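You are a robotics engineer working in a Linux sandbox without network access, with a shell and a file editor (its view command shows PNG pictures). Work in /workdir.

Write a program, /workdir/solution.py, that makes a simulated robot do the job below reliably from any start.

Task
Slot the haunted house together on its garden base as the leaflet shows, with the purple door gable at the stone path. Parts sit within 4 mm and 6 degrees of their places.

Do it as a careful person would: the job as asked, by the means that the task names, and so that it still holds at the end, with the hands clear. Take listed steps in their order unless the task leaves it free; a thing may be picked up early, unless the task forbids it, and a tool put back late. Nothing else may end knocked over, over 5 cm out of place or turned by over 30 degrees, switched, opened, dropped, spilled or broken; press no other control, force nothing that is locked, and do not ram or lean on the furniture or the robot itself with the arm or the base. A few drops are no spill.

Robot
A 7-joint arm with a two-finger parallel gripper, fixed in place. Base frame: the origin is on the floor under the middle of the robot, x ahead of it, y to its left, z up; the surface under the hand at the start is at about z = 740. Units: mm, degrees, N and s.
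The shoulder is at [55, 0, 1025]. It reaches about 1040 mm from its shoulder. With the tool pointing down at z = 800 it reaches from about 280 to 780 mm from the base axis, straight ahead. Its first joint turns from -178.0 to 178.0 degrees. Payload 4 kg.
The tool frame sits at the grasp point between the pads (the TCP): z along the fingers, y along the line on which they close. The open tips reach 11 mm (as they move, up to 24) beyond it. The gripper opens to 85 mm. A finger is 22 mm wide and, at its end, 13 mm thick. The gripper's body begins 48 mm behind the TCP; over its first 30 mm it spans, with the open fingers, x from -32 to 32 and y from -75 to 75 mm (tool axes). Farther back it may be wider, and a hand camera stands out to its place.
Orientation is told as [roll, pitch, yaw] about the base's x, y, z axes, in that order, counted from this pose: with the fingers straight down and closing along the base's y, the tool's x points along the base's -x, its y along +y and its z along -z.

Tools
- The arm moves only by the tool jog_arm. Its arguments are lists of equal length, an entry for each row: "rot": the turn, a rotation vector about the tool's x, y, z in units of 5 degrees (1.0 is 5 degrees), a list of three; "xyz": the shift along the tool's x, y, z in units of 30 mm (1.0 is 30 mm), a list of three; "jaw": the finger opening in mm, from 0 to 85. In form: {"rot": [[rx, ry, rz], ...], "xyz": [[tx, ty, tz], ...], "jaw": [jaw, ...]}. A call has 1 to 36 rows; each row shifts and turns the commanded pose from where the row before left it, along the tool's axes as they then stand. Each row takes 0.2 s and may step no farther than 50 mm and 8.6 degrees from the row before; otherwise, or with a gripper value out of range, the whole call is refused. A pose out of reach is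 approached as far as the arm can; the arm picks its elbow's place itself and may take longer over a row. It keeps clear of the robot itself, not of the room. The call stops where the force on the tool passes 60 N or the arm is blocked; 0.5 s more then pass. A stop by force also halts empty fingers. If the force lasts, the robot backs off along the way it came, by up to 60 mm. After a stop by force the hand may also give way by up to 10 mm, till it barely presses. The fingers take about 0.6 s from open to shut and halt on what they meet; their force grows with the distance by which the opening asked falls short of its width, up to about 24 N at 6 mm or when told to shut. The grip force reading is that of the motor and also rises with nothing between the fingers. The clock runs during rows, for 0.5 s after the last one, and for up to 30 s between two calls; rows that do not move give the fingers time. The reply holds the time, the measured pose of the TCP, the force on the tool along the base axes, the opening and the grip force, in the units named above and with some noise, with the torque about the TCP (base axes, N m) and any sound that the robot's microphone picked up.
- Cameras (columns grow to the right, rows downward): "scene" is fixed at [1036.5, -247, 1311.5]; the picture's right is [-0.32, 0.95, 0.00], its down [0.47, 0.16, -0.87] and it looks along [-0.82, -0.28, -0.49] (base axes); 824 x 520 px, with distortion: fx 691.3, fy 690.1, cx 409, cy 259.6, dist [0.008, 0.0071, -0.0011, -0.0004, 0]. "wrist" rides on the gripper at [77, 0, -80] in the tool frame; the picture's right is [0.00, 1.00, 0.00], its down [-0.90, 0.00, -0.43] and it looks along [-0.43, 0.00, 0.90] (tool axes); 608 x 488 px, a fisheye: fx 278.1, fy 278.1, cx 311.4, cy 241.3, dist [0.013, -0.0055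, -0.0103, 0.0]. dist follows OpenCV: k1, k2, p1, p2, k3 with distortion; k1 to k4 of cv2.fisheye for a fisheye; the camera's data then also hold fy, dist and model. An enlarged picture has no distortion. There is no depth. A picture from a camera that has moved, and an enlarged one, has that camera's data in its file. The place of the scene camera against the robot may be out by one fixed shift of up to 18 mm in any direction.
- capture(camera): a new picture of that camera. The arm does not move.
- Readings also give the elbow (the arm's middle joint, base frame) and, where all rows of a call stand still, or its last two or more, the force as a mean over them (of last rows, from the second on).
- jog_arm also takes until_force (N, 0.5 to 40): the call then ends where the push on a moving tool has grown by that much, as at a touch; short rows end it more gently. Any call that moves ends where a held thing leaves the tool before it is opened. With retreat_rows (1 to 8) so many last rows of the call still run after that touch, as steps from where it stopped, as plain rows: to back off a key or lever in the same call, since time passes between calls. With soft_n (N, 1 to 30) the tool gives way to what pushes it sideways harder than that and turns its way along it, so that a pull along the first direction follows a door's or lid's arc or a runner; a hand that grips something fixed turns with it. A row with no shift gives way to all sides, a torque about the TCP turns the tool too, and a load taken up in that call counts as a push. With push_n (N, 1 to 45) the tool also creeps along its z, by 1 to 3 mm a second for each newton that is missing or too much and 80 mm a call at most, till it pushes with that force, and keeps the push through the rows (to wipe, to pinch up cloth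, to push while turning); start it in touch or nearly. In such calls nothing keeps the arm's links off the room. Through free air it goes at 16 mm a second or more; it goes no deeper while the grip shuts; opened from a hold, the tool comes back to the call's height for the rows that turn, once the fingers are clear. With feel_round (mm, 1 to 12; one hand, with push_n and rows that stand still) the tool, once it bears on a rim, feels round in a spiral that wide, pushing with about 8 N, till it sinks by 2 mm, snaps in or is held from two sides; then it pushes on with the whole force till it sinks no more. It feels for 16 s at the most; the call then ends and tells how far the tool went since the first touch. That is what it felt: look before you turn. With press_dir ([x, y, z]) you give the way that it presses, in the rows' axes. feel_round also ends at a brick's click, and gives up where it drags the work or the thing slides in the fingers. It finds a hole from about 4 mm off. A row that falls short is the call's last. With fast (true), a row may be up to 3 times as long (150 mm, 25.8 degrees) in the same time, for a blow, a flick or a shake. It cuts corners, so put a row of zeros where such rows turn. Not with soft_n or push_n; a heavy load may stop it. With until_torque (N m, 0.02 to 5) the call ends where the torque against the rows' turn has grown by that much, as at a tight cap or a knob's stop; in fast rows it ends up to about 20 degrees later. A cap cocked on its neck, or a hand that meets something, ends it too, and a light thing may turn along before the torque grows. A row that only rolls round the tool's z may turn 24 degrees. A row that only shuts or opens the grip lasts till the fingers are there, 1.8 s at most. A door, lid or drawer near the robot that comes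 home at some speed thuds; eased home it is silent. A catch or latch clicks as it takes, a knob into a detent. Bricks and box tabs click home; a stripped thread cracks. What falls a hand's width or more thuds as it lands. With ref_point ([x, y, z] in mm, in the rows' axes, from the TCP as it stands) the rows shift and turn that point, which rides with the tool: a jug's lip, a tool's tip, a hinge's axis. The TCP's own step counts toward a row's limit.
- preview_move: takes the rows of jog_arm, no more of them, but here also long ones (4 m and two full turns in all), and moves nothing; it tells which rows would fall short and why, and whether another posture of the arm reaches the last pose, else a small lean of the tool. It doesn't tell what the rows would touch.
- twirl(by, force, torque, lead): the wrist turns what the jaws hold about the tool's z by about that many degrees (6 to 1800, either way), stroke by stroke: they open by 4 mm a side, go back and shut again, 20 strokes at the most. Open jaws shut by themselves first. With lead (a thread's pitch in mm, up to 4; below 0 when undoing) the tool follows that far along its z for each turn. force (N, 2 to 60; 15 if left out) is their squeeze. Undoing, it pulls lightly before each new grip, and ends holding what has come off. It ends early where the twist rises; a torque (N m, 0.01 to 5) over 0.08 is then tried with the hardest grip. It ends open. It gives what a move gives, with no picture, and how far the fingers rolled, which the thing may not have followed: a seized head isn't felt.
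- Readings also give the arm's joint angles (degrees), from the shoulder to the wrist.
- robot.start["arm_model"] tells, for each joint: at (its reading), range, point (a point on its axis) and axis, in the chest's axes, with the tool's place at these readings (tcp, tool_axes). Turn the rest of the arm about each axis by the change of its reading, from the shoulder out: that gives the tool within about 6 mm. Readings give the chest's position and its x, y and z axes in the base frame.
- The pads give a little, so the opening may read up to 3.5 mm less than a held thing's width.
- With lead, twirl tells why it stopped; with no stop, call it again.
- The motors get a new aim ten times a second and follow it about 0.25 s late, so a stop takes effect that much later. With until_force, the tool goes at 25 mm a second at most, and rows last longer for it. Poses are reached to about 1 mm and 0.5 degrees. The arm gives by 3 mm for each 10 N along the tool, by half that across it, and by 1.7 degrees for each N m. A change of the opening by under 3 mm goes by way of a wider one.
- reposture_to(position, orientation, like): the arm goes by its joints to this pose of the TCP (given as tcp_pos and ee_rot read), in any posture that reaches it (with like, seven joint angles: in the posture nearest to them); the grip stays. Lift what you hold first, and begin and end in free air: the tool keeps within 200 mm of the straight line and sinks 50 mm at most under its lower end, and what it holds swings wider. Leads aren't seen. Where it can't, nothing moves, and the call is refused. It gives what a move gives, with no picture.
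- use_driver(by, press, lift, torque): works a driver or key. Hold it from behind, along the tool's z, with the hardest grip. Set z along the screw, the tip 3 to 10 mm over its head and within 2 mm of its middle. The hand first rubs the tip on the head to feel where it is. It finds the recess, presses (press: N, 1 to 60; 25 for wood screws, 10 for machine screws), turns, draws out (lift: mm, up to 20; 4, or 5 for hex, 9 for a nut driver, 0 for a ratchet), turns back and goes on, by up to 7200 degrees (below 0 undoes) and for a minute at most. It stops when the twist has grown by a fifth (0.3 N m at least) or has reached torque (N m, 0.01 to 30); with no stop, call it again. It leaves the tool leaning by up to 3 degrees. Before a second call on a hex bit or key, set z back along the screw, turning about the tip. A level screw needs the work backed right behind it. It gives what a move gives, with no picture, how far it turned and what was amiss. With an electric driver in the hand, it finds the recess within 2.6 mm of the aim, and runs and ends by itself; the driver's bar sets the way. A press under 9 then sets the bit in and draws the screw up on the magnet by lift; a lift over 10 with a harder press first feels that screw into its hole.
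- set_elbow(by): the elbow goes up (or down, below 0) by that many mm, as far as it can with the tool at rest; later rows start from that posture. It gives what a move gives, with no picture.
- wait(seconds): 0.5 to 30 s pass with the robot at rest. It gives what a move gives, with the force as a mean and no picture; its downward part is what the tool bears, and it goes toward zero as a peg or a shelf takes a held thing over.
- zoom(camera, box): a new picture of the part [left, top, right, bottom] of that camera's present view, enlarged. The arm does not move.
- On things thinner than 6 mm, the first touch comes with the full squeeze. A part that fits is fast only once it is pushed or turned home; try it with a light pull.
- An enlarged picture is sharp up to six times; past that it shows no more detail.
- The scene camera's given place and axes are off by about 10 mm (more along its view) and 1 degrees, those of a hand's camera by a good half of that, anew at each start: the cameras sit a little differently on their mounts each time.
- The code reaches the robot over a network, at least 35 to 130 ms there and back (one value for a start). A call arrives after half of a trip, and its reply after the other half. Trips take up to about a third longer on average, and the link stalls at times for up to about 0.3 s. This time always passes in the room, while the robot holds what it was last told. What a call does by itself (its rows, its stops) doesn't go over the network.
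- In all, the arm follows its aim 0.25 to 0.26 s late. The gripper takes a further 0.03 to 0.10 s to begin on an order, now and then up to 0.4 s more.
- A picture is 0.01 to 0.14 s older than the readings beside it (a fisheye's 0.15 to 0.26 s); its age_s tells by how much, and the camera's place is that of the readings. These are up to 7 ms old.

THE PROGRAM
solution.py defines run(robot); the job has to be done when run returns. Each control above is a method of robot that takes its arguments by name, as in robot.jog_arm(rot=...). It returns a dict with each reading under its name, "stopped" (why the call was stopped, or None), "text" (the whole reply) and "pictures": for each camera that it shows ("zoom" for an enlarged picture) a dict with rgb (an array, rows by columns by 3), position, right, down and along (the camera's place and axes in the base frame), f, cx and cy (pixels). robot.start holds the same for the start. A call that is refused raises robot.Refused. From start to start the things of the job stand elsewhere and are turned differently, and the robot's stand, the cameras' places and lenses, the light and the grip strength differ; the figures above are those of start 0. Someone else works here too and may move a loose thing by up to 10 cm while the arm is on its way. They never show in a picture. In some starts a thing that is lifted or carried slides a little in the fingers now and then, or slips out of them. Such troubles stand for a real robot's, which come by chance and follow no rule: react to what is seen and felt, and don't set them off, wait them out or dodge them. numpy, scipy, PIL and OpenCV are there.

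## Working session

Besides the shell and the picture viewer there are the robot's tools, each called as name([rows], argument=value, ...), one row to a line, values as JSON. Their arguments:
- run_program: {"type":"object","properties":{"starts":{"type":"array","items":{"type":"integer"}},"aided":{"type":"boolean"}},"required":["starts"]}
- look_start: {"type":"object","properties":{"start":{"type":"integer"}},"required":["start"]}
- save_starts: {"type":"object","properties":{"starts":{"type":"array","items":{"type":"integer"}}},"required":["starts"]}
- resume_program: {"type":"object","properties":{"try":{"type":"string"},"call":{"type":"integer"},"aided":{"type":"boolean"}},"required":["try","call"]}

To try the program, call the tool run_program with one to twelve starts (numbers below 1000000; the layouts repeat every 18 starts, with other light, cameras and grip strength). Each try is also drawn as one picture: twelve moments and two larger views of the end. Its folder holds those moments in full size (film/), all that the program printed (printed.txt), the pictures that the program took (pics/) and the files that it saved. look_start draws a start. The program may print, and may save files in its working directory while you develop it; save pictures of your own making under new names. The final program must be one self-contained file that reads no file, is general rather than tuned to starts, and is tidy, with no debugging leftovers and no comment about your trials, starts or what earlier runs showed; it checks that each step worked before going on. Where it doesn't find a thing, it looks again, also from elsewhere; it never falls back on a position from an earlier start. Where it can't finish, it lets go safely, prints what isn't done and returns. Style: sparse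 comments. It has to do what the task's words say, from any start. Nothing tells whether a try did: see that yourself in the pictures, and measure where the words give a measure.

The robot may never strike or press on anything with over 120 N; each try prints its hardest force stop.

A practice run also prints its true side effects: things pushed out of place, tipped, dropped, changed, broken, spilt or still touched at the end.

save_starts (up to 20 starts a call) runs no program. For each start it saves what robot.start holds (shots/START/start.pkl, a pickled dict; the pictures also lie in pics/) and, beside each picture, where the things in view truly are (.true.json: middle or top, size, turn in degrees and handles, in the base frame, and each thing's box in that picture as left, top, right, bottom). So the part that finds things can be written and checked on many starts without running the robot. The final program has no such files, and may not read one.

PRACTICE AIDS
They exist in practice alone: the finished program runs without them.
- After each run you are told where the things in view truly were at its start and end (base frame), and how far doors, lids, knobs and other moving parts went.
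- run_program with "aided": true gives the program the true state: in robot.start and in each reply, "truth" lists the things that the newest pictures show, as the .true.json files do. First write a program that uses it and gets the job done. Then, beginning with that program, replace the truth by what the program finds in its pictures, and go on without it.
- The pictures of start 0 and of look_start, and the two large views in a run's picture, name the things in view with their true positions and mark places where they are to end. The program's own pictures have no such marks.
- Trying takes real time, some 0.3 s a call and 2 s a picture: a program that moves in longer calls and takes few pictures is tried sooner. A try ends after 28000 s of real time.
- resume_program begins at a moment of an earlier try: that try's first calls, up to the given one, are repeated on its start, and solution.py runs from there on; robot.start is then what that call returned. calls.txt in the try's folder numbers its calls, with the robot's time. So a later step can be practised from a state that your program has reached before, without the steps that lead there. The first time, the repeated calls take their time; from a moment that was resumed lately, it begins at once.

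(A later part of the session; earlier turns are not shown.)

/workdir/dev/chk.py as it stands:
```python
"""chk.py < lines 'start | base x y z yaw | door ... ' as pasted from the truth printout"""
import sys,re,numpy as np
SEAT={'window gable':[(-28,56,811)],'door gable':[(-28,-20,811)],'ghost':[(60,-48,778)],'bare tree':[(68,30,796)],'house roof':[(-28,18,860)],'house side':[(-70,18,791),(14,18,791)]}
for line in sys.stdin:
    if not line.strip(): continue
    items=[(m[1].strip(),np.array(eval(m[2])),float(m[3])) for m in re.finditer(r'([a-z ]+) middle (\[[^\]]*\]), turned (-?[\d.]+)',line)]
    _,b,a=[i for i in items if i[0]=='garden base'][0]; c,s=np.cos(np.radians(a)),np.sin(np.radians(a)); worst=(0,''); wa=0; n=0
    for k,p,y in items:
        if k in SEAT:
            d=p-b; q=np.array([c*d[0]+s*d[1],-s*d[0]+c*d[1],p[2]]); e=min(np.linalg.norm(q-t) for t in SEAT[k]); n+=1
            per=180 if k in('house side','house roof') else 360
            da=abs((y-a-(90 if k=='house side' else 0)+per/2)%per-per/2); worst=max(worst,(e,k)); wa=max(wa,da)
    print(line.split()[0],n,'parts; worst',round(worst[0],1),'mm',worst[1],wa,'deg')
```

View /workdir/runs/038_start1053/film.png

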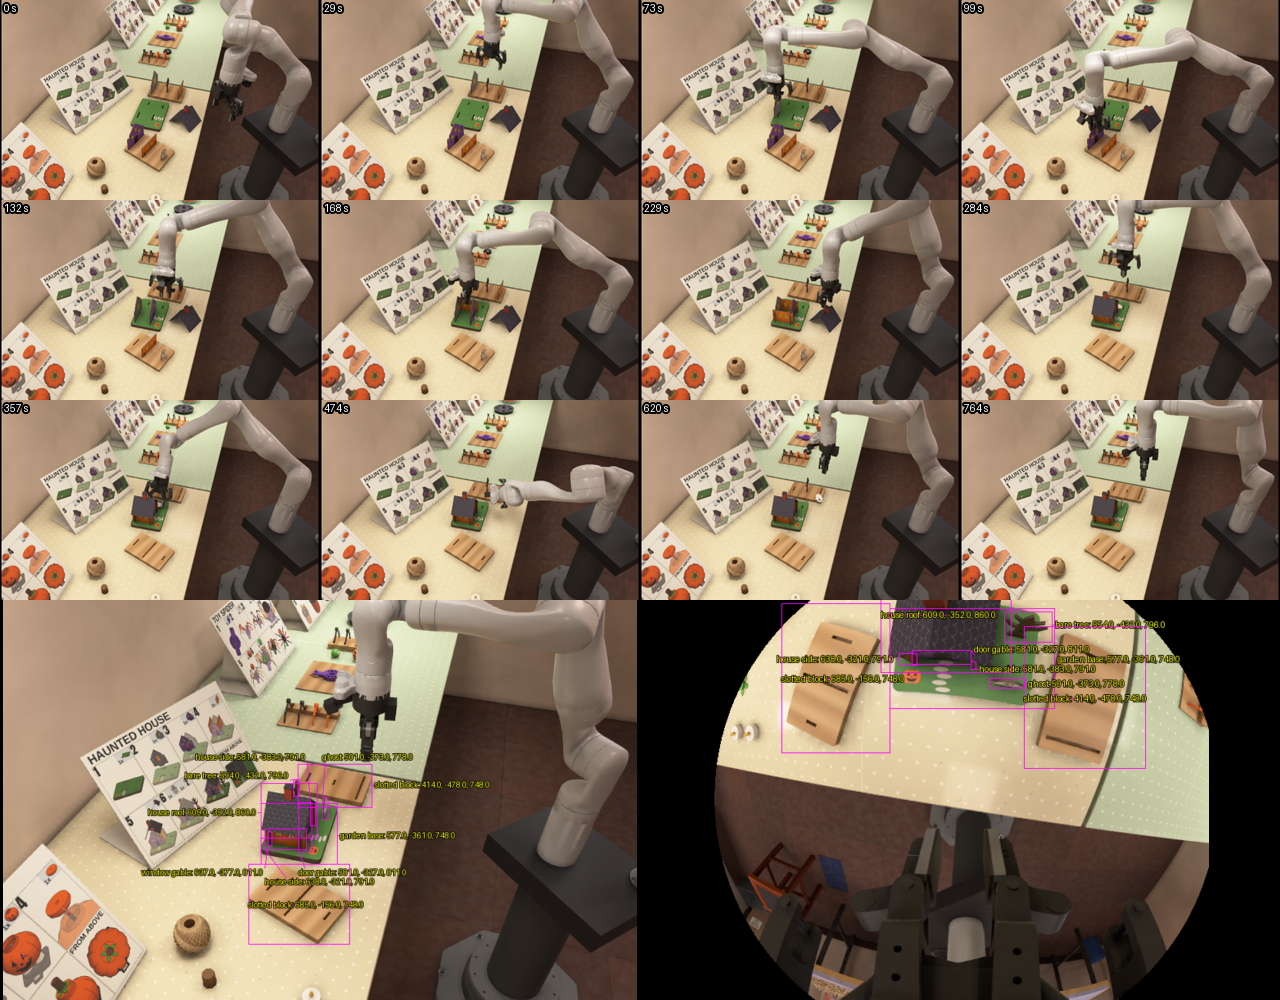

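run_program(starts=[1054,1055,1056,1057,1058,1059,1060,1061,1062,1063,1064,1065], aided=false)

```text
start 1054: the program ran to its end; ended at 376 s after 214 calls; force stops 0; side effects: none; picture: runs/039_start1054/film.png
truly, at the start (base frame, mm): garden base middle [189.0, -659.0, 748.0], turned -91.0 degrees; door gable middle [375.0, -615.0, 811.0], turned 151.0 degrees; window gable middle [20.0, -620.0, 811.0], turned -177.0 degrees; bare tree middle [16.0, -545.0, 796.0], turned -177.0 degrees; ghost middle [447.0, -484.0, 778.0], turned 151.0 degrees; house side middle [411.0, -550.0, 779.0], turned 151.0 degrees; house side middle [12.0, -470.0, 779.0], turned -177.0 degrees; house roof middle [209.0, -436.0, 789.0], turned 11.0 degrees; slotted block middle [16.0, -545.0, 748.0], turned -177.0 degrees; slotted block middle [411.0, -550.0, 748.0], turned 151.0 degrees
truly, at the end (base frame, mm): garden base middle [189.0, -659.0, 748.0], turned -90.0 degrees; door gable middle [169.0, -631.0, 811.0], turned -90.0 degrees; window gable middle [245.0, -632.0, 811.0], turned -90.0 degrees; bare tree middle [219.0, -728.0, 796.0], turned -90.0 degrees; ghost middle [141.0, -719.0, 778.0], turned -90.0 degrees; house side middle [208.0, -590.0, 791.0], turned 180.0 degrees; house side middle [207.0, -674.0, 791.0], turned 0.0 degrees; house roof middle [208.0, -631.0, 860.0], turned -90.0 degrees; slotted block middle [16.0, -543.0, 748.0], turned -177.0 degrees; slotted block middle [411.0, -549.0, 748.0], turned 151.0 degrees
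The house is together.

start 1055: the program ran to its end; ended at 393 s after 222 calls; force stops 0; side effects: none; picture: runs/039_start1055/film.png
truly, at the start (base frame, mm): garden base middle [318.0, -609.0, 748.0], turned -169.0 degrees; door gable middle [510.0, -610.0, 811.0], turned 180.0 degrees; window gable middle [127.0, -556.0, 811.0], turned -173.0 degrees; bare tree middle [118.0, -482.0, 796.0], turned -173.0 degrees; ghost middle [510.0, -460.0, 778.0], turned 180.0 degrees; house side middle [510.0, -535.0, 779.0], turned 180.0 degrees; house side middle [109.0, -407.0, 779.0], turned -173.0 degrees; house roof middle [517.0, -359.0, 789.0], turned -6.0 degrees; slotted block middle [118.0, -482.0, 748.0], turned -173.0 degrees
truly, at the end (base frame, mm): garden base middle [318.0, -609.0, 748.0], turned -169.0 degrees; door gable middle [342.0, -584.0, 811.0], turned -169.0 degrees; window gable middle [357.0, -659.0, 811.0], turned -169.0 degrees; bare tree middle [257.0, -652.0, 796.0], turned -169.0 degrees; ghost middle [250.0, -574.0, 778.0], turned -169.0 degrees; house side middle [390.0, -614.0, 791.0], turned 101.0 degrees; house side middle [308.0, -630.0, 791.0], turned -79.0 degrees; house roof middle [349.0, -621.0, 860.0], turned 11.0 degrees; slotted block middle [118.0, -481.0, 748.0], turned -173.0 degrees; slotted block middle [510.0, -535.0, 748.0], turned -180.0 degrees
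The house is together.

start 1056: the program ran to its end; ended at 352 s after 201 calls; force stops 0; side effects: none; picture: runs/039_start1056/film.png
truly, at the start (base frame, mm): garden base middle [314.0, -562.0, 748.0], turned -178.0 degrees; door gable middle [564.0, -568.0, 811.0], turned -160.0 degrees; window gable middle [116.0, -576.0, 811.0], turned 175.0 degrees; bare tree middle [123.0, -501.0, 796.0], turned 175.0 degrees; ghost middle [514.0, -427.0, 778.0], turned -160.0 degrees; house side middle [539.0, -498.0, 779.0], turned -160.0 degrees; house side middle [129.0, -427.0, 779.0], turned 175.0 degrees; house roof middle [286.0, -397.0, 789.0], turned -170.0 degrees; slotted block middle [539.0, -498.0, 748.0], turned -160.0 degrees; slotted block middle [123.0, -501.0, 748.0], turned 175.0 degrees
truly, at the end (base frame, mm): garden base middle [314.0, -561.0, 748.0], turned -178.0 degrees; door gable middle [341.0, -540.0, 811.0], turned -177.0 degrees; window gable middle [344.0, -616.0, 811.0], turned -178.0 degrees; bare tree middle [247.0, -594.0, 796.0], turned -178.0 degrees; ghost middle [252.0, -516.0, 778.0], turned -178.0 degrees; house side middle [301.0, -580.0, 791.0], turned 92.0 degrees; house side middle [385.0, -576.0, 791.0], turned 92.0 degrees; house roof middle [343.0, -579.0, 860.0], turned -178.0 degrees; slotted block middle [123.0, -501.0, 748.0], turned 175.0 degrees; slotted block middle [539.0, -497.0, 748.0], turned -161.0 degrees; leaflet middle [261.0, -811.0, 873.0], turned -177.0 degrees
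The house is together.

start 1057: the program ran to its end; ended at 345 s after 199 calls; force stops 0; side effects: none; picture: runs/039_start1057/film.png
truly, at the start (base frame, mm): garden base middle [224.0, -608.0, 748.0], turned 174.0 degrees; door gable middle [425.0, -582.0, 811.0], turned 175.0 degrees; window gable middle [7.0, -584.0, 811.0], turned 177.0 degrees; bare tree middle [11.0, -509.0, 796.0], turned 177.0 degrees; ghost middle [439.0, -433.0, 778.0], turned 175.0 degrees; house side middle [432.0, -508.0, 779.0], turned 175.0 degrees; house side middle [15.0, -434.0, 779.0], turned 177.0 degrees; house roof middle [199.0, -409.0, 789.0], turned -82.0 degrees; slotted block middle [11.0, -509.0, 748.0], turned 177.0 degrees; short leg middle [-304.0, -631.0, 775.0], turned 0.0 degrees; short leg middle [-304.0, -677.0, 775.0], turned 0.0 degrees; long leg middle [-296.0, -723.0, 777.0], turned 0.0 degrees; leg block middle [-300.0, -700.0, 751.0], turned 180.0 degrees; long leg middle [-296.0, -769.0, 777.0], turned 0.0 degrees
truly, at the end (base frame, mm): garden base middle [224.0, -608.0, 748.0], turned 173.0 degrees; door gable middle [254.0, -591.0, 811.0], turned 173.0 degrees; window gable middle [245.0, -667.0, 811.0], turned 173.0 degrees; bare tree middle [153.0, -630.0, 796.0], turned 173.0 degrees; ghost middle [169.0, -553.0, 778.0], turned 173.0 degrees; house side middle [207.0, -624.0, 791.0], turned 83.0 degrees; house side middle [291.0, -634.0, 791.0], turned -97.0 degrees; house roof middle [249.0, -629.0, 860.0], turned -7.0 degrees; slotted block middle [11.0, -507.0, 748.0], turned 177.0 degrees; slotted block middle [432.0, -509.0, 748.0], turned 174.0 degrees; leaflet middle [181.0, -843.0, 873.0],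 turned 171.0 degrees
The house is together.

start 1058: the program ran to its end; ended at 654 s after 320 calls; force stops 0; side effects: none; picture: runs/039_start1058/film.png
truly, at the start (base frame, mm): garden base middle [321.0, -604.0, 748.0], turned 97.0 degrees; door gable middle [536.0, -565.0, 811.0], turned 172.0 degrees; window gable middle [119.0, -618.0, 811.0], turned 179.0 degrees; bare tree middle [120.0, -543.0, 796.0], turned 179.0 degrees; ghost middle [557.0, -416.0, 778.0], turned 172.0 degrees; house side middle [546.0, -491.0, 779.0], turned 172.0 degrees; house side middle [122.0, -468.0, 779.0], turned 179.0 degrees; house roof middle [364.0, -399.0, 789.0], turned -74.0 degrees; slotted block middle [546.0, -491.0, 748.0], turned 172.0 degrees
truly, at the end (base frame, mm): garden base middle [314.0, -582.0, 748.0], turned 98.0 degrees; door gable middle [338.0, -606.0, 811.0], turned 98.0 degrees; window gable middle [263.0, -617.0, 811.0], turned 98.0 degrees; bare tree middle [275.0, -519.0, 796.0], turned 98.0 degrees; ghost middle [353.0, -516.0, 778.0], turned 98.0 degrees; house side middle [295.0, -570.0, 791.0], turned -172.0 degrees; house side middle [306.0, -653.0, 791.0], turned -172.0 degrees; house roof middle [300.0, -612.0, 860.0], turned -82.0 degrees; slotted block middle [120.0, -542.0, 748.0], turned 179.0 degrees; slotted block middle [546.0, -491.0, 748.0], turned 172.0 degrees
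Setback: the arm was stopped in row 1: the held thing left the tool; the commanded pose is now the measured one
Setback: the arm was stopped in row 9: the held thing left the tool; the commanded pose is now the measured one
The house is together.

start 1059: the program ran to its end; ended at 495 s after 273 calls; force stops 0; side effects: none; picture: runs/039_start1059/film.png
truly, at the start (base frame, mm): garden base middle [262.0, -656.0, 748.0], turned -168.0 degrees; door gable middle [522.0, -638.0, 811.0], turned -161.0 degrees; window gable middle [50.0, -631.0, 811.0], turned 178.0 degrees; bare tree middle [53.0, -557.0, 796.0], turned 178.0 degrees; ghost middle [473.0, -496.0, 778.0], turned -161.0 degrees; house side middle [498.0, -567.0, 779.0], turned -161.0 degrees; house side middle [56.0, -482.0, 779.0], turned 178.0 degrees; house roof middle [242.0, -446.0, 789.0], turned -19.0 degrees; slotted block middle [53.0, -557.0, 748.0], turned 178.0 degrees
truly, at the end (base frame, mm): garden base middle [258.0, -627.0, 748.0], turned -167.0 degrees; door gable middle [282.0, -601.0, 811.0], turned -167.0 degrees; window gable middle [298.0, -675.0, 811.0], turned -167.0 degrees; bare tree middle [199.0, -671.0, 796.0], turned -167.0 degrees; ghost middle [189.0, -593.0, 778.0], turned -167.0 degrees; house side middle [249.0, -648.0, 791.0], turned 103.0 degrees; house side middle [331.0, -629.0, 791.0], turned 103.0 degrees; house roof middle [290.0, -638.0, 860.0], turned 13.0 degrees; slotted block middle [53.0, -558.0, 748.0], turned 177.0 degrees; slotted block middle [483.0, -534.0, 748.0], turned -163.0 degrees
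Setback: the arm was stopped in row 12: the held thing left the tool; the commanded pose is now the measured one
The house is together.

start 1060: the program ran to its end; ended at 401 s after 219 calls; force stops 0; side effects: none; picture: runs/039_start1060/film.png
truly, at the start (base frame, mm): garden base middle [266.0, -669.0, 748.0], turned -170.0 degrees; door gable middle [459.0, -625.0, 811.0], turned 159.0 degrees; window gable middle [52.0, -687.0, 811.0], turned 180.0 degrees; bare tree middle [52.0, -612.0, 796.0], turned 180.0 degrees; ghost middle [512.0, -484.0, 778.0], turned 159.0 degrees; house side middle [485.0, -555.0, 779.0], turned 159.0 degrees; house side middle [52.0, -537.0, 779.0], turned 180.0 degrees; house roof middle [296.0, -475.0, 789.0], turned -164.0 degrees; slotted block middle [485.0, -555.0, 748.0], turned 159.0 degrees
truly, at the end (base frame, mm): garden base middle [262.0, -630.0, 748.0], turned -170.0 degrees; door gable middle [287.0, -605.0, 811.0], turned -171.0 degrees; window gable middle [299.0, -680.0, 811.0], turned -171.0 degrees; bare tree middle [200.0, -671.0, 796.0], turned -170.0 degrees; ghost middle [195.0, -592.0, 778.0], turned -170.0 degrees; house side middle [335.0, -636.0, 791.0], turned 100.0 degrees; house side middle [251.0, -650.0, 791.0], turned -80.0 degrees; house roof middle [293.0, -643.0, 860.0], turned -170.0 degrees; slotted block middle [52.0, -612.0, 748.0], turned -180.0 degrees; slotted block middle [486.0, -554.0, 748.0], turned 159.0 degrees
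The house is together.

start 1061: the program ran to its end; ended at 554 s after 282 calls; force stops 0; side effects: none; picture: runs/039_start1061/film.png
truly, at the start (base frame, mm): garden base middle [204.0, -652.0, 748.0], turned 174.0 degrees; door gable middle [408.0, -631.0, 811.0], turned 161.0 degrees; window gable middle [19.0, -675.0, 811.0], turned -176.0 degrees; bare tree middle [14.0, -600.0, 796.0], turned -176.0 degrees; ghost middle [457.0, -490.0, 778.0], turned 161.0 degrees; house side middle [432.0, -560.0, 779.0], turned 161.0 degrees; house side middle [8.0, -525.0, 779.0], turned -176.0 degrees; house roof middle [243.0, -455.0, 789.0], turned -157.0 degrees; slotted block middle [432.0, -560.0, 748.0], turned 161.0 degrees; tea light middle [635.0, -450.0, 759.0], turned 0.0 degrees
truly, at the end (base frame, mm): garden base middle [200.0, -641.0, 748.0], turned 172.0 degrees; door gable middle [231.0, -626.0, 811.0], turned 172.0 degrees; window gable middle [220.0, -701.0, 811.0], turned 172.0 degrees; bare tree middle [129.0, -661.0, 796.0], turned 172.0 degrees; ghost middle [148.0, -585.0, 778.0], turned 172.0 degrees; house side middle [184.0, -657.0, 791.0], turned 82.0 degrees; house side middle [267.0, -669.0, 791.0], turned -98.0 degrees; house roof middle [225.0, -664.0, 860.0], turned -8.0 degrees; slotted block middle [13.0, -599.0, 748.0], turned -176.0 degrees; slotted block middle [433.0, -559.0, 748.0], turned 161.0 degrees
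Setback: the arm was stopped in row 1: the held thing left the tool; the commanded pose is now the measured one
Setback: the tree slid in the fingers
The house is together.

start 1062: the program ran to its end; ended at 359 s after 204 calls; force stops 0; side effects: none; picture: runs/039_start1062/film.png
truly, at the start (base frame, mm): garden base middle [325.0, -487.0, 748.0], turned 175.0 degrees; door gable middle [584.0, -518.0, 811.0], turned -150.0 degrees; window gable middle [102.0, -631.0, 811.0], turned 170.0 degrees; bare tree middle [115.0, -558.0, 796.0], turned 170.0 degrees; ghost middle [509.0, -389.0, 778.0], turned -150.0 degrees; house side middle [547.0, -454.0, 779.0], turned -150.0 degrees; house side middle [128.0, -484.0, 779.0], turned 170.0 degrees; house roof middle [334.0, -332.0, 789.0], turned 178.0 degrees; short leg middle [-204.0, -581.0, 775.0], turned 0.0 degrees; short leg middle [-204.0, -627.0, 775.0], turned 0.0 degrees; long leg middle [-196.0, -673.0, 777.0], turned 0.0 degrees; leg block middle [-200.0, -650.0, 751.0], turned 180.0 degrees; long leg middle [-196.0, -719.0, 777.0], turned 0.0 degrees; slotted block middle [115.0, -558.0, 748.0], turned 170.0 degrees
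truly, at the end (base frame, mm): garden base middle [326.0, -485.0, 748.0], turned 175.0 degrees; door gable middle [355.0, -468.0, 811.0], turned 175.0 degrees; window gable middle [349.0, -544.0, 811.0], turned 175.0 degrees; bare tree middle [256.0, -510.0, 796.0], turned 175.0 degrees; ghost middle [270.0, -432.0, 778.0], turned 175.0 degrees; house side middle [394.0, -510.0, 791.0], turned 85.0 degrees; house side middle [310.0, -502.0, 791.0], turned 85.0 degrees; house roof middle [352.0, -506.0, 860.0], turned 175.0 degrees; slotted block middle [115.0, -558.0, 748.0], turned 170.0 degrees; slotted block middle [546.0, -454.0, 748.0], turned -150.0 degrees
The house is together.

start 1063: the program ran to its end; ended at 411 s after 219 calls; force stops 0; side effects: none; picture: runs/039_start1063/film.png
truly, at the start (base frame, mm): garden base middle [378.0, -553.0, 748.0], turned 79.0 degrees; door gable middle [588.0, -523.0, 811.0], turned -179.0 degrees; window gable middle [164.0, -615.0, 811.0], turned 164.0 degrees; bare tree middle [185.0, -542.0, 796.0], turned 164.0 degrees; ghost middle [584.0, -373.0, 778.0], turned -179.0 degrees; house side middle [586.0, -448.0, 779.0], turned -179.0 degrees; house side middle [205.0, -470.0, 779.0], turned 164.0 degrees; house roof middle [289.0, -323.0, 789.0], turned -9.0 degrees; slotted block middle [185.0, -542.0, 748.0], turned 164.0 degrees; short leg middle [-154.0, -581.0, 775.0], turned 0.0 degrees
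truly, at the end (base frame, mm): garden base middle [378.0, -553.0, 748.0], turned 80.0 degrees; door gable middle [393.0, -585.0, 811.0], turned 79.0 degrees; window gable middle [318.0, -571.0, 811.0], turned 79.0 degrees; bare tree middle [360.0, -481.0, 796.0], turned 80.0 degrees; ghost middle [436.0, -503.0, 778.0], turned 80.0 degrees; house side middle [363.0, -536.0, 791.0], turned 170.0 degrees; house side middle [347.0, -619.0, 791.0], turned 170.0 degrees; house roof middle [355.0, -578.0, 860.0], turned -100.0 degrees; slotted block middle [185.0, -543.0, 748.0], turned 164.0 degrees; slotted block middle [586.0, -447.0, 748.0], turned -179.0 degrees
Setback: the side slid in the fingers
The house is together.

start 1064: the program ran to its end; ended at 396 s after 216 calls; force stops 0; side effects: none; picture: runs/039_start1064/film.png
truly, at the start (base frame, mm): garden base middle [276.0, -571.0, 748.0], turned 5.0 degrees; door gable middle [480.0, -515.0, 811.0], turned 166.0 degrees; window gable middle [64.0, -661.0, 811.0], turned -176.0 degrees; bare tree middle [59.0, -587.0, 796.0], turned -176.0 degrees; ghost middle [515.0, -369.0, 778.0], turned 166.0 degrees; house side middle [498.0, -442.0, 779.0], turned 166.0 degrees; house side middle [53.0, -512.0, 779.0], turned -176.0 degrees; house roof middle [220.0, -356.0, 789.0], turned 117.0 degrees; short leg middle [-254.0, -581.0, 775.0], turned 0.0 degrees; slotted block middle [59.0, -587.0, 748.0], turned -176.0 degrees; short leg middle [-254.0, -627.0, 775.0], turned 0.0 degrees; long leg middle [-246.0, -673.0, 777.0], turned 0.0 degrees
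truly, at the end (base frame, mm): garden base middle [277.0, -571.0, 748.0], turned 5.0 degrees; door gable middle [251.0, -594.0, 811.0], turned 5.0 degrees; window gable middle [243.0, -518.0, 811.0], turned 5.0 degrees; bare tree middle [342.0, -535.0, 796.0], turned 5.0 degrees; ghost middle [341.0, -613.0, 778.0], turned 6.0 degrees; house side middle [205.0, -560.0, 791.0], turned 95.0 degrees; house side middle [289.0, -552.0, 791.0], turned -85.0 degrees; house roof middle [247.0, -556.0, 860.0], turned -175.0 degrees; slotted block middle [59.0, -585.0, 748.0], turned -176.0 degrees; slotted block middle [498.0, -442.0, 748.0], turned 166.0 degrees; leaflet middle [250.0, -833.0, 873.0], turned -179.0 degrees
The house is together.

start 1065: the program ran to its end; ended at 346 s after 199 calls; force stops 0; side effects: none; picture: runs/039_start1065/film.png
truly, at the start (base frame, mm): garden base middle [368.0, -567.0, 748.0], turned -178.0 degrees; door gable middle [568.0, -529.0, 811.0], turned -179.0 degrees; window gable middle [156.0, -523.0, 811.0], turned 179.0 degrees; bare tree middle [157.0, -448.0, 796.0], turned 179.0 degrees; ghost middle [565.0, -379.0, 778.0], turned -179.0 degrees; house side middle [566.0, -454.0, 779.0], turned -179.0 degrees; house side middle [158.0, -373.0, 779.0], turned 179.0 degrees; house roof middle [404.0, -391.0, 789.0], turned -26.0 degrees; slotted block middle [566.0, -454.0, 748.0], turned -179.0 degrees; slotted block middle [157.0, -448.0, 748.0], turned 179.0 degrees; tea light middle [785.0, -350.0, 759.0], turned 0.0 degrees
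truly, at the end (base frame, mm): garden base middle [368.0, -566.0, 748.0], turned -178.0 degrees; door gable middle [395.0, -544.0, 811.0], turned -178.0 degrees; window gable middle [398.0, -620.0, 811.0], turned -178.0 degrees; bare tree middle [301.0, -598.0, 796.0], turned -178.0 degrees; ghost middle [306.0, -520.0, 778.0], turned -177.0 degrees; house side middle [355.0, -584.0, 791.0], turned 92.0 degrees; house side middle [439.0, -581.0, 791.0], turned 92.0 degrees; house roof middle [397.0, -582.0, 860.0], turned 2.0 degrees; slotted block middle [157.0, -448.0, 748.0], turned 179.0 degrees; slotted block middle [566.0, -453.0, 748.0], turned -179.0 degrees; leaflet middle [338.0, -833.0, 873.0], turned 167.0 degrees
The house is together.
```

```bash
cd /workdir && python3 dev/chk.py <<'E'
1054 : garden base middle [189.0, -659.0, 748.0], turned -90.0 degrees; door gable middle [169.0, -631.0, 811.0], turned -90.0 degrees; window gable middle [245.0, -632.0, 811.0], turned -90.0 degrees; bare tree middle [219.0, -728.0, 796.0], turned -90.0 degrees; ghost middle [141.0, -719.0, 778.0], turned -90.0 degrees; house side middle [208.0, -590.0, 791.0], turned 180.0 degrees; house side middle [207.0, -674.0, 791.0], turned 0.0 degrees; house roof middle [208.0, -631.0, 860.0], turned -90.0 degrees
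1055 : garden base middle [318.0, -609.0, 748.0], turned -169.0 degrees; door gable middle [342.0, -584.0, 811.0], turned -169.0 degrees; window gable middle [357.0, -659.0, 811.0], turned -169.0 degrees; bare tree middle [257.0, -652.0, 796.0], turned -169.0 degrees; ghost middle [250.0, -574.0, 778.0], turned -169.0 degrees; house side middle [390.0, -614.0, 791.0], turned 101.0 degrees; house side middle [308.0, -630.0, 791.0], turned -79.0 degrees; house roof middle [349.0, -621.0, 860.0], turned 11.0 degrees
1056 : garden base middle [314.0, -561.0, 748.0], turned -178.0 degrees; door gable middle [341.0, -540.0, 811.0], turned -177.0 degrees; window gable middle [344.0, -616.0, 811.0], turned -178.0 degrees; bare tree middle [247.0, -594.0, 796.0], turned -178.0 degrees; ghost middle [252.0, -516.0, 778.0], turned -178.0 degrees; house side middle [301.0, -580.0, 791.0], turned 92.0 degrees; house side middle [385.0, -576.0, 791.0], turned 92.0 degrees; house roof middle [343.0, -579.0, 860.0], turned -178.0 degrees
1057 : garden base middle [224.0, -608.0, 748.0], turned 173.0 degrees; door gable middle [254.0, -591.0, 811.0], turned 173.0 degrees; window gable middle [245.0, -667.0, 811.0], turned 173.0 degrees; bare tree middle [153.0, -630.0, 796.0], turned 173.0 degrees; ghost middle [169.0, -553.0, 778.0], turned 173.0 degrees; house side middle [207.0, -624.0, 791.0], turned 83.0 degrees; house side middle [291.0, -634.0, 791.0], turned -97.0 degrees; house roof middle [249.0, -629.0, 860.0], turned -7.0 degrees
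1058 : garden base middle [314.0, -582.0, 748.0], turned 98.0 degrees; door gable middle [338.0, -606.0, 811.0], turned 98.0 degrees; window gable middle [263.0, -617.0, 811.0], turned 98.0 degrees; bare tree middle [275.0, -519.0, 796.0], turned 98.0 degrees; ghost middle [353.0, -516.0, 778.0], turned 98.0 degrees; house side middle [295.0, -570.0, 791.0], turned -172.0 degrees; house side middle [306.0, -653.0, 791.0], turned -172.0 degrees; house roof middle [300.0, -612.0, 860.0], turned -82.0 degrees
1059 : garden base middle [258.0, -627.0, 748.0], turned -167.0 degrees; door gable middle [282.0, -601.0, 811.0], turned -167.0 degrees; window gable middle [298.0, -675.0, 811.0], turned -167.0 degrees; bare tree middle [199.0, -671.0, 796.0], turned -167.0 degrees; ghost middle [189.0, -593.0, 778.0], turned -167.0 degrees; house side middle [249.0, -648.0, 791.0], turned 103.0 degrees; house side middle [331.0, -629.0, 791.0], turned 103.0 degrees; house roof middle [290.0, -638.0, 860.0], turned 13.0 degrees
1060 : garden base middle [262.0, -630.0, 748.0], turned -170.0 degrees; door gable middle [287.0, -605.0, 811.0], turned -171.0 degrees; window gable middle [299.0, -680.0, 811.0], turned -171.0 degrees; bare tree middle [200.0, -671.0, 796.0], turned -170.0 degrees; ghost middle [195.0, -592.0, 778.0], turned -170.0 degrees; house side middle [335.0, -636.0, 791.0], turned 100.0 degrees; house side middle [251.0, -650.0, 791.0], turned -80.0 degrees; house roof middle [293.0, -643.0, 860.0], turned -170.0 degrees
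1061 : garden base middle [200.0, -641.0, 748.0], turned 172.0 degrees; door gable middle [231.0, -626.0, 811.0], turned 172.0 degrees; window gable middle [220.0, -701.0, 811.0], turned 172.0 degrees; bare tree middle [129.0, -661.0, 796.0], turned 172.0 degrees; ghost middle [148.0, -585.0, 778.0], turned 172.0 degrees; house side middle [184.0, -657.0, 791.0], turned 82.0 degrees; house side middle [267.0, -669.0, 791.0], turned -98.0 degrees; house roof middle [225.0, -664.0, 860.0], turned -8.0 degrees
1062 : garden base middle [326.0, -485.0, 748.0], turned 175.0 degrees; door gable middle [355.0, -468.0, 811.0], turned 175.0 degrees; window gable middle [349.0, -544.0, 811.0], turned 175.0 degrees; bare tree middle [256.0, -510.0, 796.0], turned 175.0 degrees; ghost middle [270.0, -432.0, 778.0], turned 175.0 degrees; house side middle [394.0, -510.0, 791.0], turned 85.0 degrees; house side middle [310.0, -502.0, 791.0], turned 85.0 degrees; house roof middle [352.0, -506.0, 860.0], turned 175.0 degrees
1063 : garden base middle [378.0, -553.0, 748.0], turned 80.0 degrees; door gable middle [393.0, -585.0, 811.0], turned 79.0 degrees; window gable middle [318.0, -571.0, 811.0], turned 79.0 degrees; bare tree middle [360.0, -481.0, 796.0], turned 80.0 degrees; ghost middle [436.0, -503.0, 778.0], turned 80.0 degrees; house side middle [363.0, -536.0, 791.0], turned 170.0 degrees; house side middle [347.0, -619.0, 791.0], turned 170.0 degrees; house roof middle [355.0, -578.0, 860.0], turned -100.0 degrees
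1064 : garden base middle [277.0, -571.0, 748.0], turned 5.0 degrees; door gable middle [251.0, -594.0, 811.0], turned 5.0 degrees; window gable middle [243.0, -518.0, 811.0], turned 5.0 degrees; bare tree middle [342.0, -535.0, 796.0], turned 5.0 degrees; ghost middle [341.0, -613.0, 778.0], turned 6.0 degrees; house side middle [205.0, -560.0, 791.0], turned 95.0 degrees; house side middle [289.0, -552.0, 791.0], turned -85.0 degrees; house roof middle [247.0, -556.0, 860.0], turned -175.0 degrees
1065 : garden base middle [368.0, -566.0, 748.0], turned -178.0 degrees; door gable middle [395.0, -544.0, 811.0], turned -178.0 degrees; window gable middle [398.0, -620.0, 811.0], turned -178.0 degrees; bare tree middle [301.0, -598.0, 796.0], turned -178.0 degrees; ghost middle [306.0, -520.0, 778.0], turned -177.0 degrees; house side middle [355.0, -584.0, 791.0], turned 92.0 degrees; house side middle [439.0, -581.0, 791.0], turned 92.0 degrees; house roof middle [397.0, -582.0, 860.0], turned 2.0 degrees
E
cmp solution.py dev/final_v4.py && echo same
for p in "left the tool" "slid in" "would not go in"; do echo "$p: $(cat runs/03[89]_*/printed.txt | grep -c "$p") in $(grep -l "$p" runs/03[89]_*/printed.txt | wc -l) tries"; done; cat runs/03[89]_*/printed.txt | sed 's/row [0-9]*/row N/' | sort | uniq -c
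```

```text
1054 7 parts; worst 1.4 mm house side 0 deg
1055 7 parts; worst 0.9 mm window gable 0 deg
1056 7 parts; worst 1.1 mm house roof 1.0 deg
1057 7 parts; worst 1.3 mm ghost 0 deg
1058 7 parts; worst 1.0 mm house side 0 deg
1059 7 parts; worst 1.2 mm door gable 0 deg
1060 7 parts; worst 1.2 mm ghost 1.0 deg
1061 7 parts; worst 1.3 mm house roof 0 deg
1062 7 parts; worst 1.1 mm bare tree 0 deg
1063 7 parts; worst 1.1 mm house side 1.0 deg
1064 7 parts; worst 1.3 mm window gable 1.0 deg
1065 7 parts; worst 1.1 mm house roof 1.0 deg
same
left the tool: 11 in 7 tries
slid in: 7 in 5 tries
would not go in: 1 in 1 tries
     11 Setback: the arm was stopped in row N: the held thing left the tool; the commanded pose is now the measured one
      1 Setback: the ghost slid in the fingers
      1 Setback: the ghost would not go in
      2 Setback: the side slid in the fingers
      2 Setback: the tree slid in the fingers
      2 Setback: the window gable slid in the fingers
     24 The house is together.
```

View /workdir/runs/039_start1058/film.png

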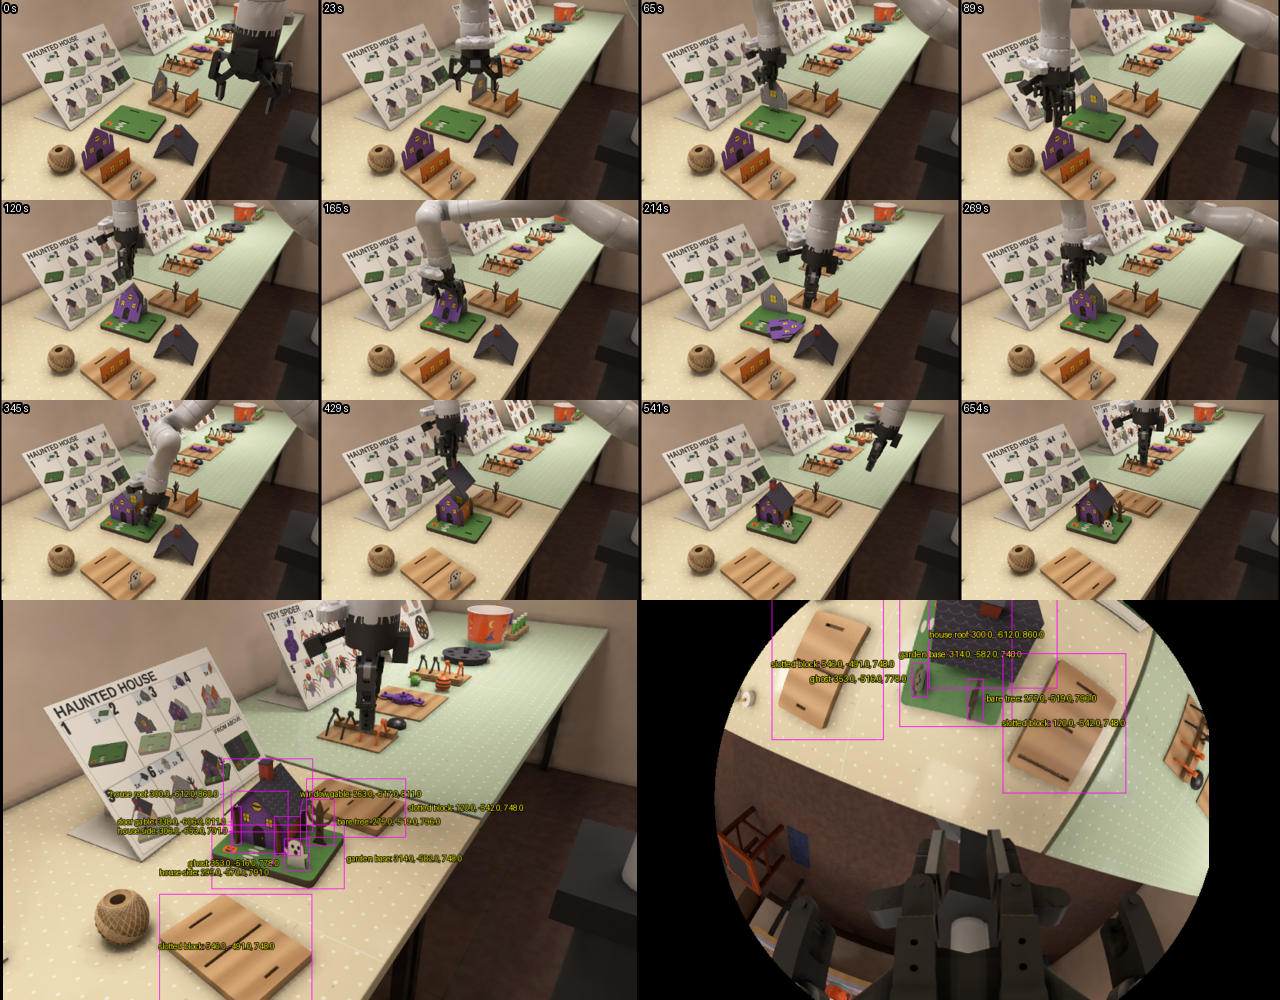

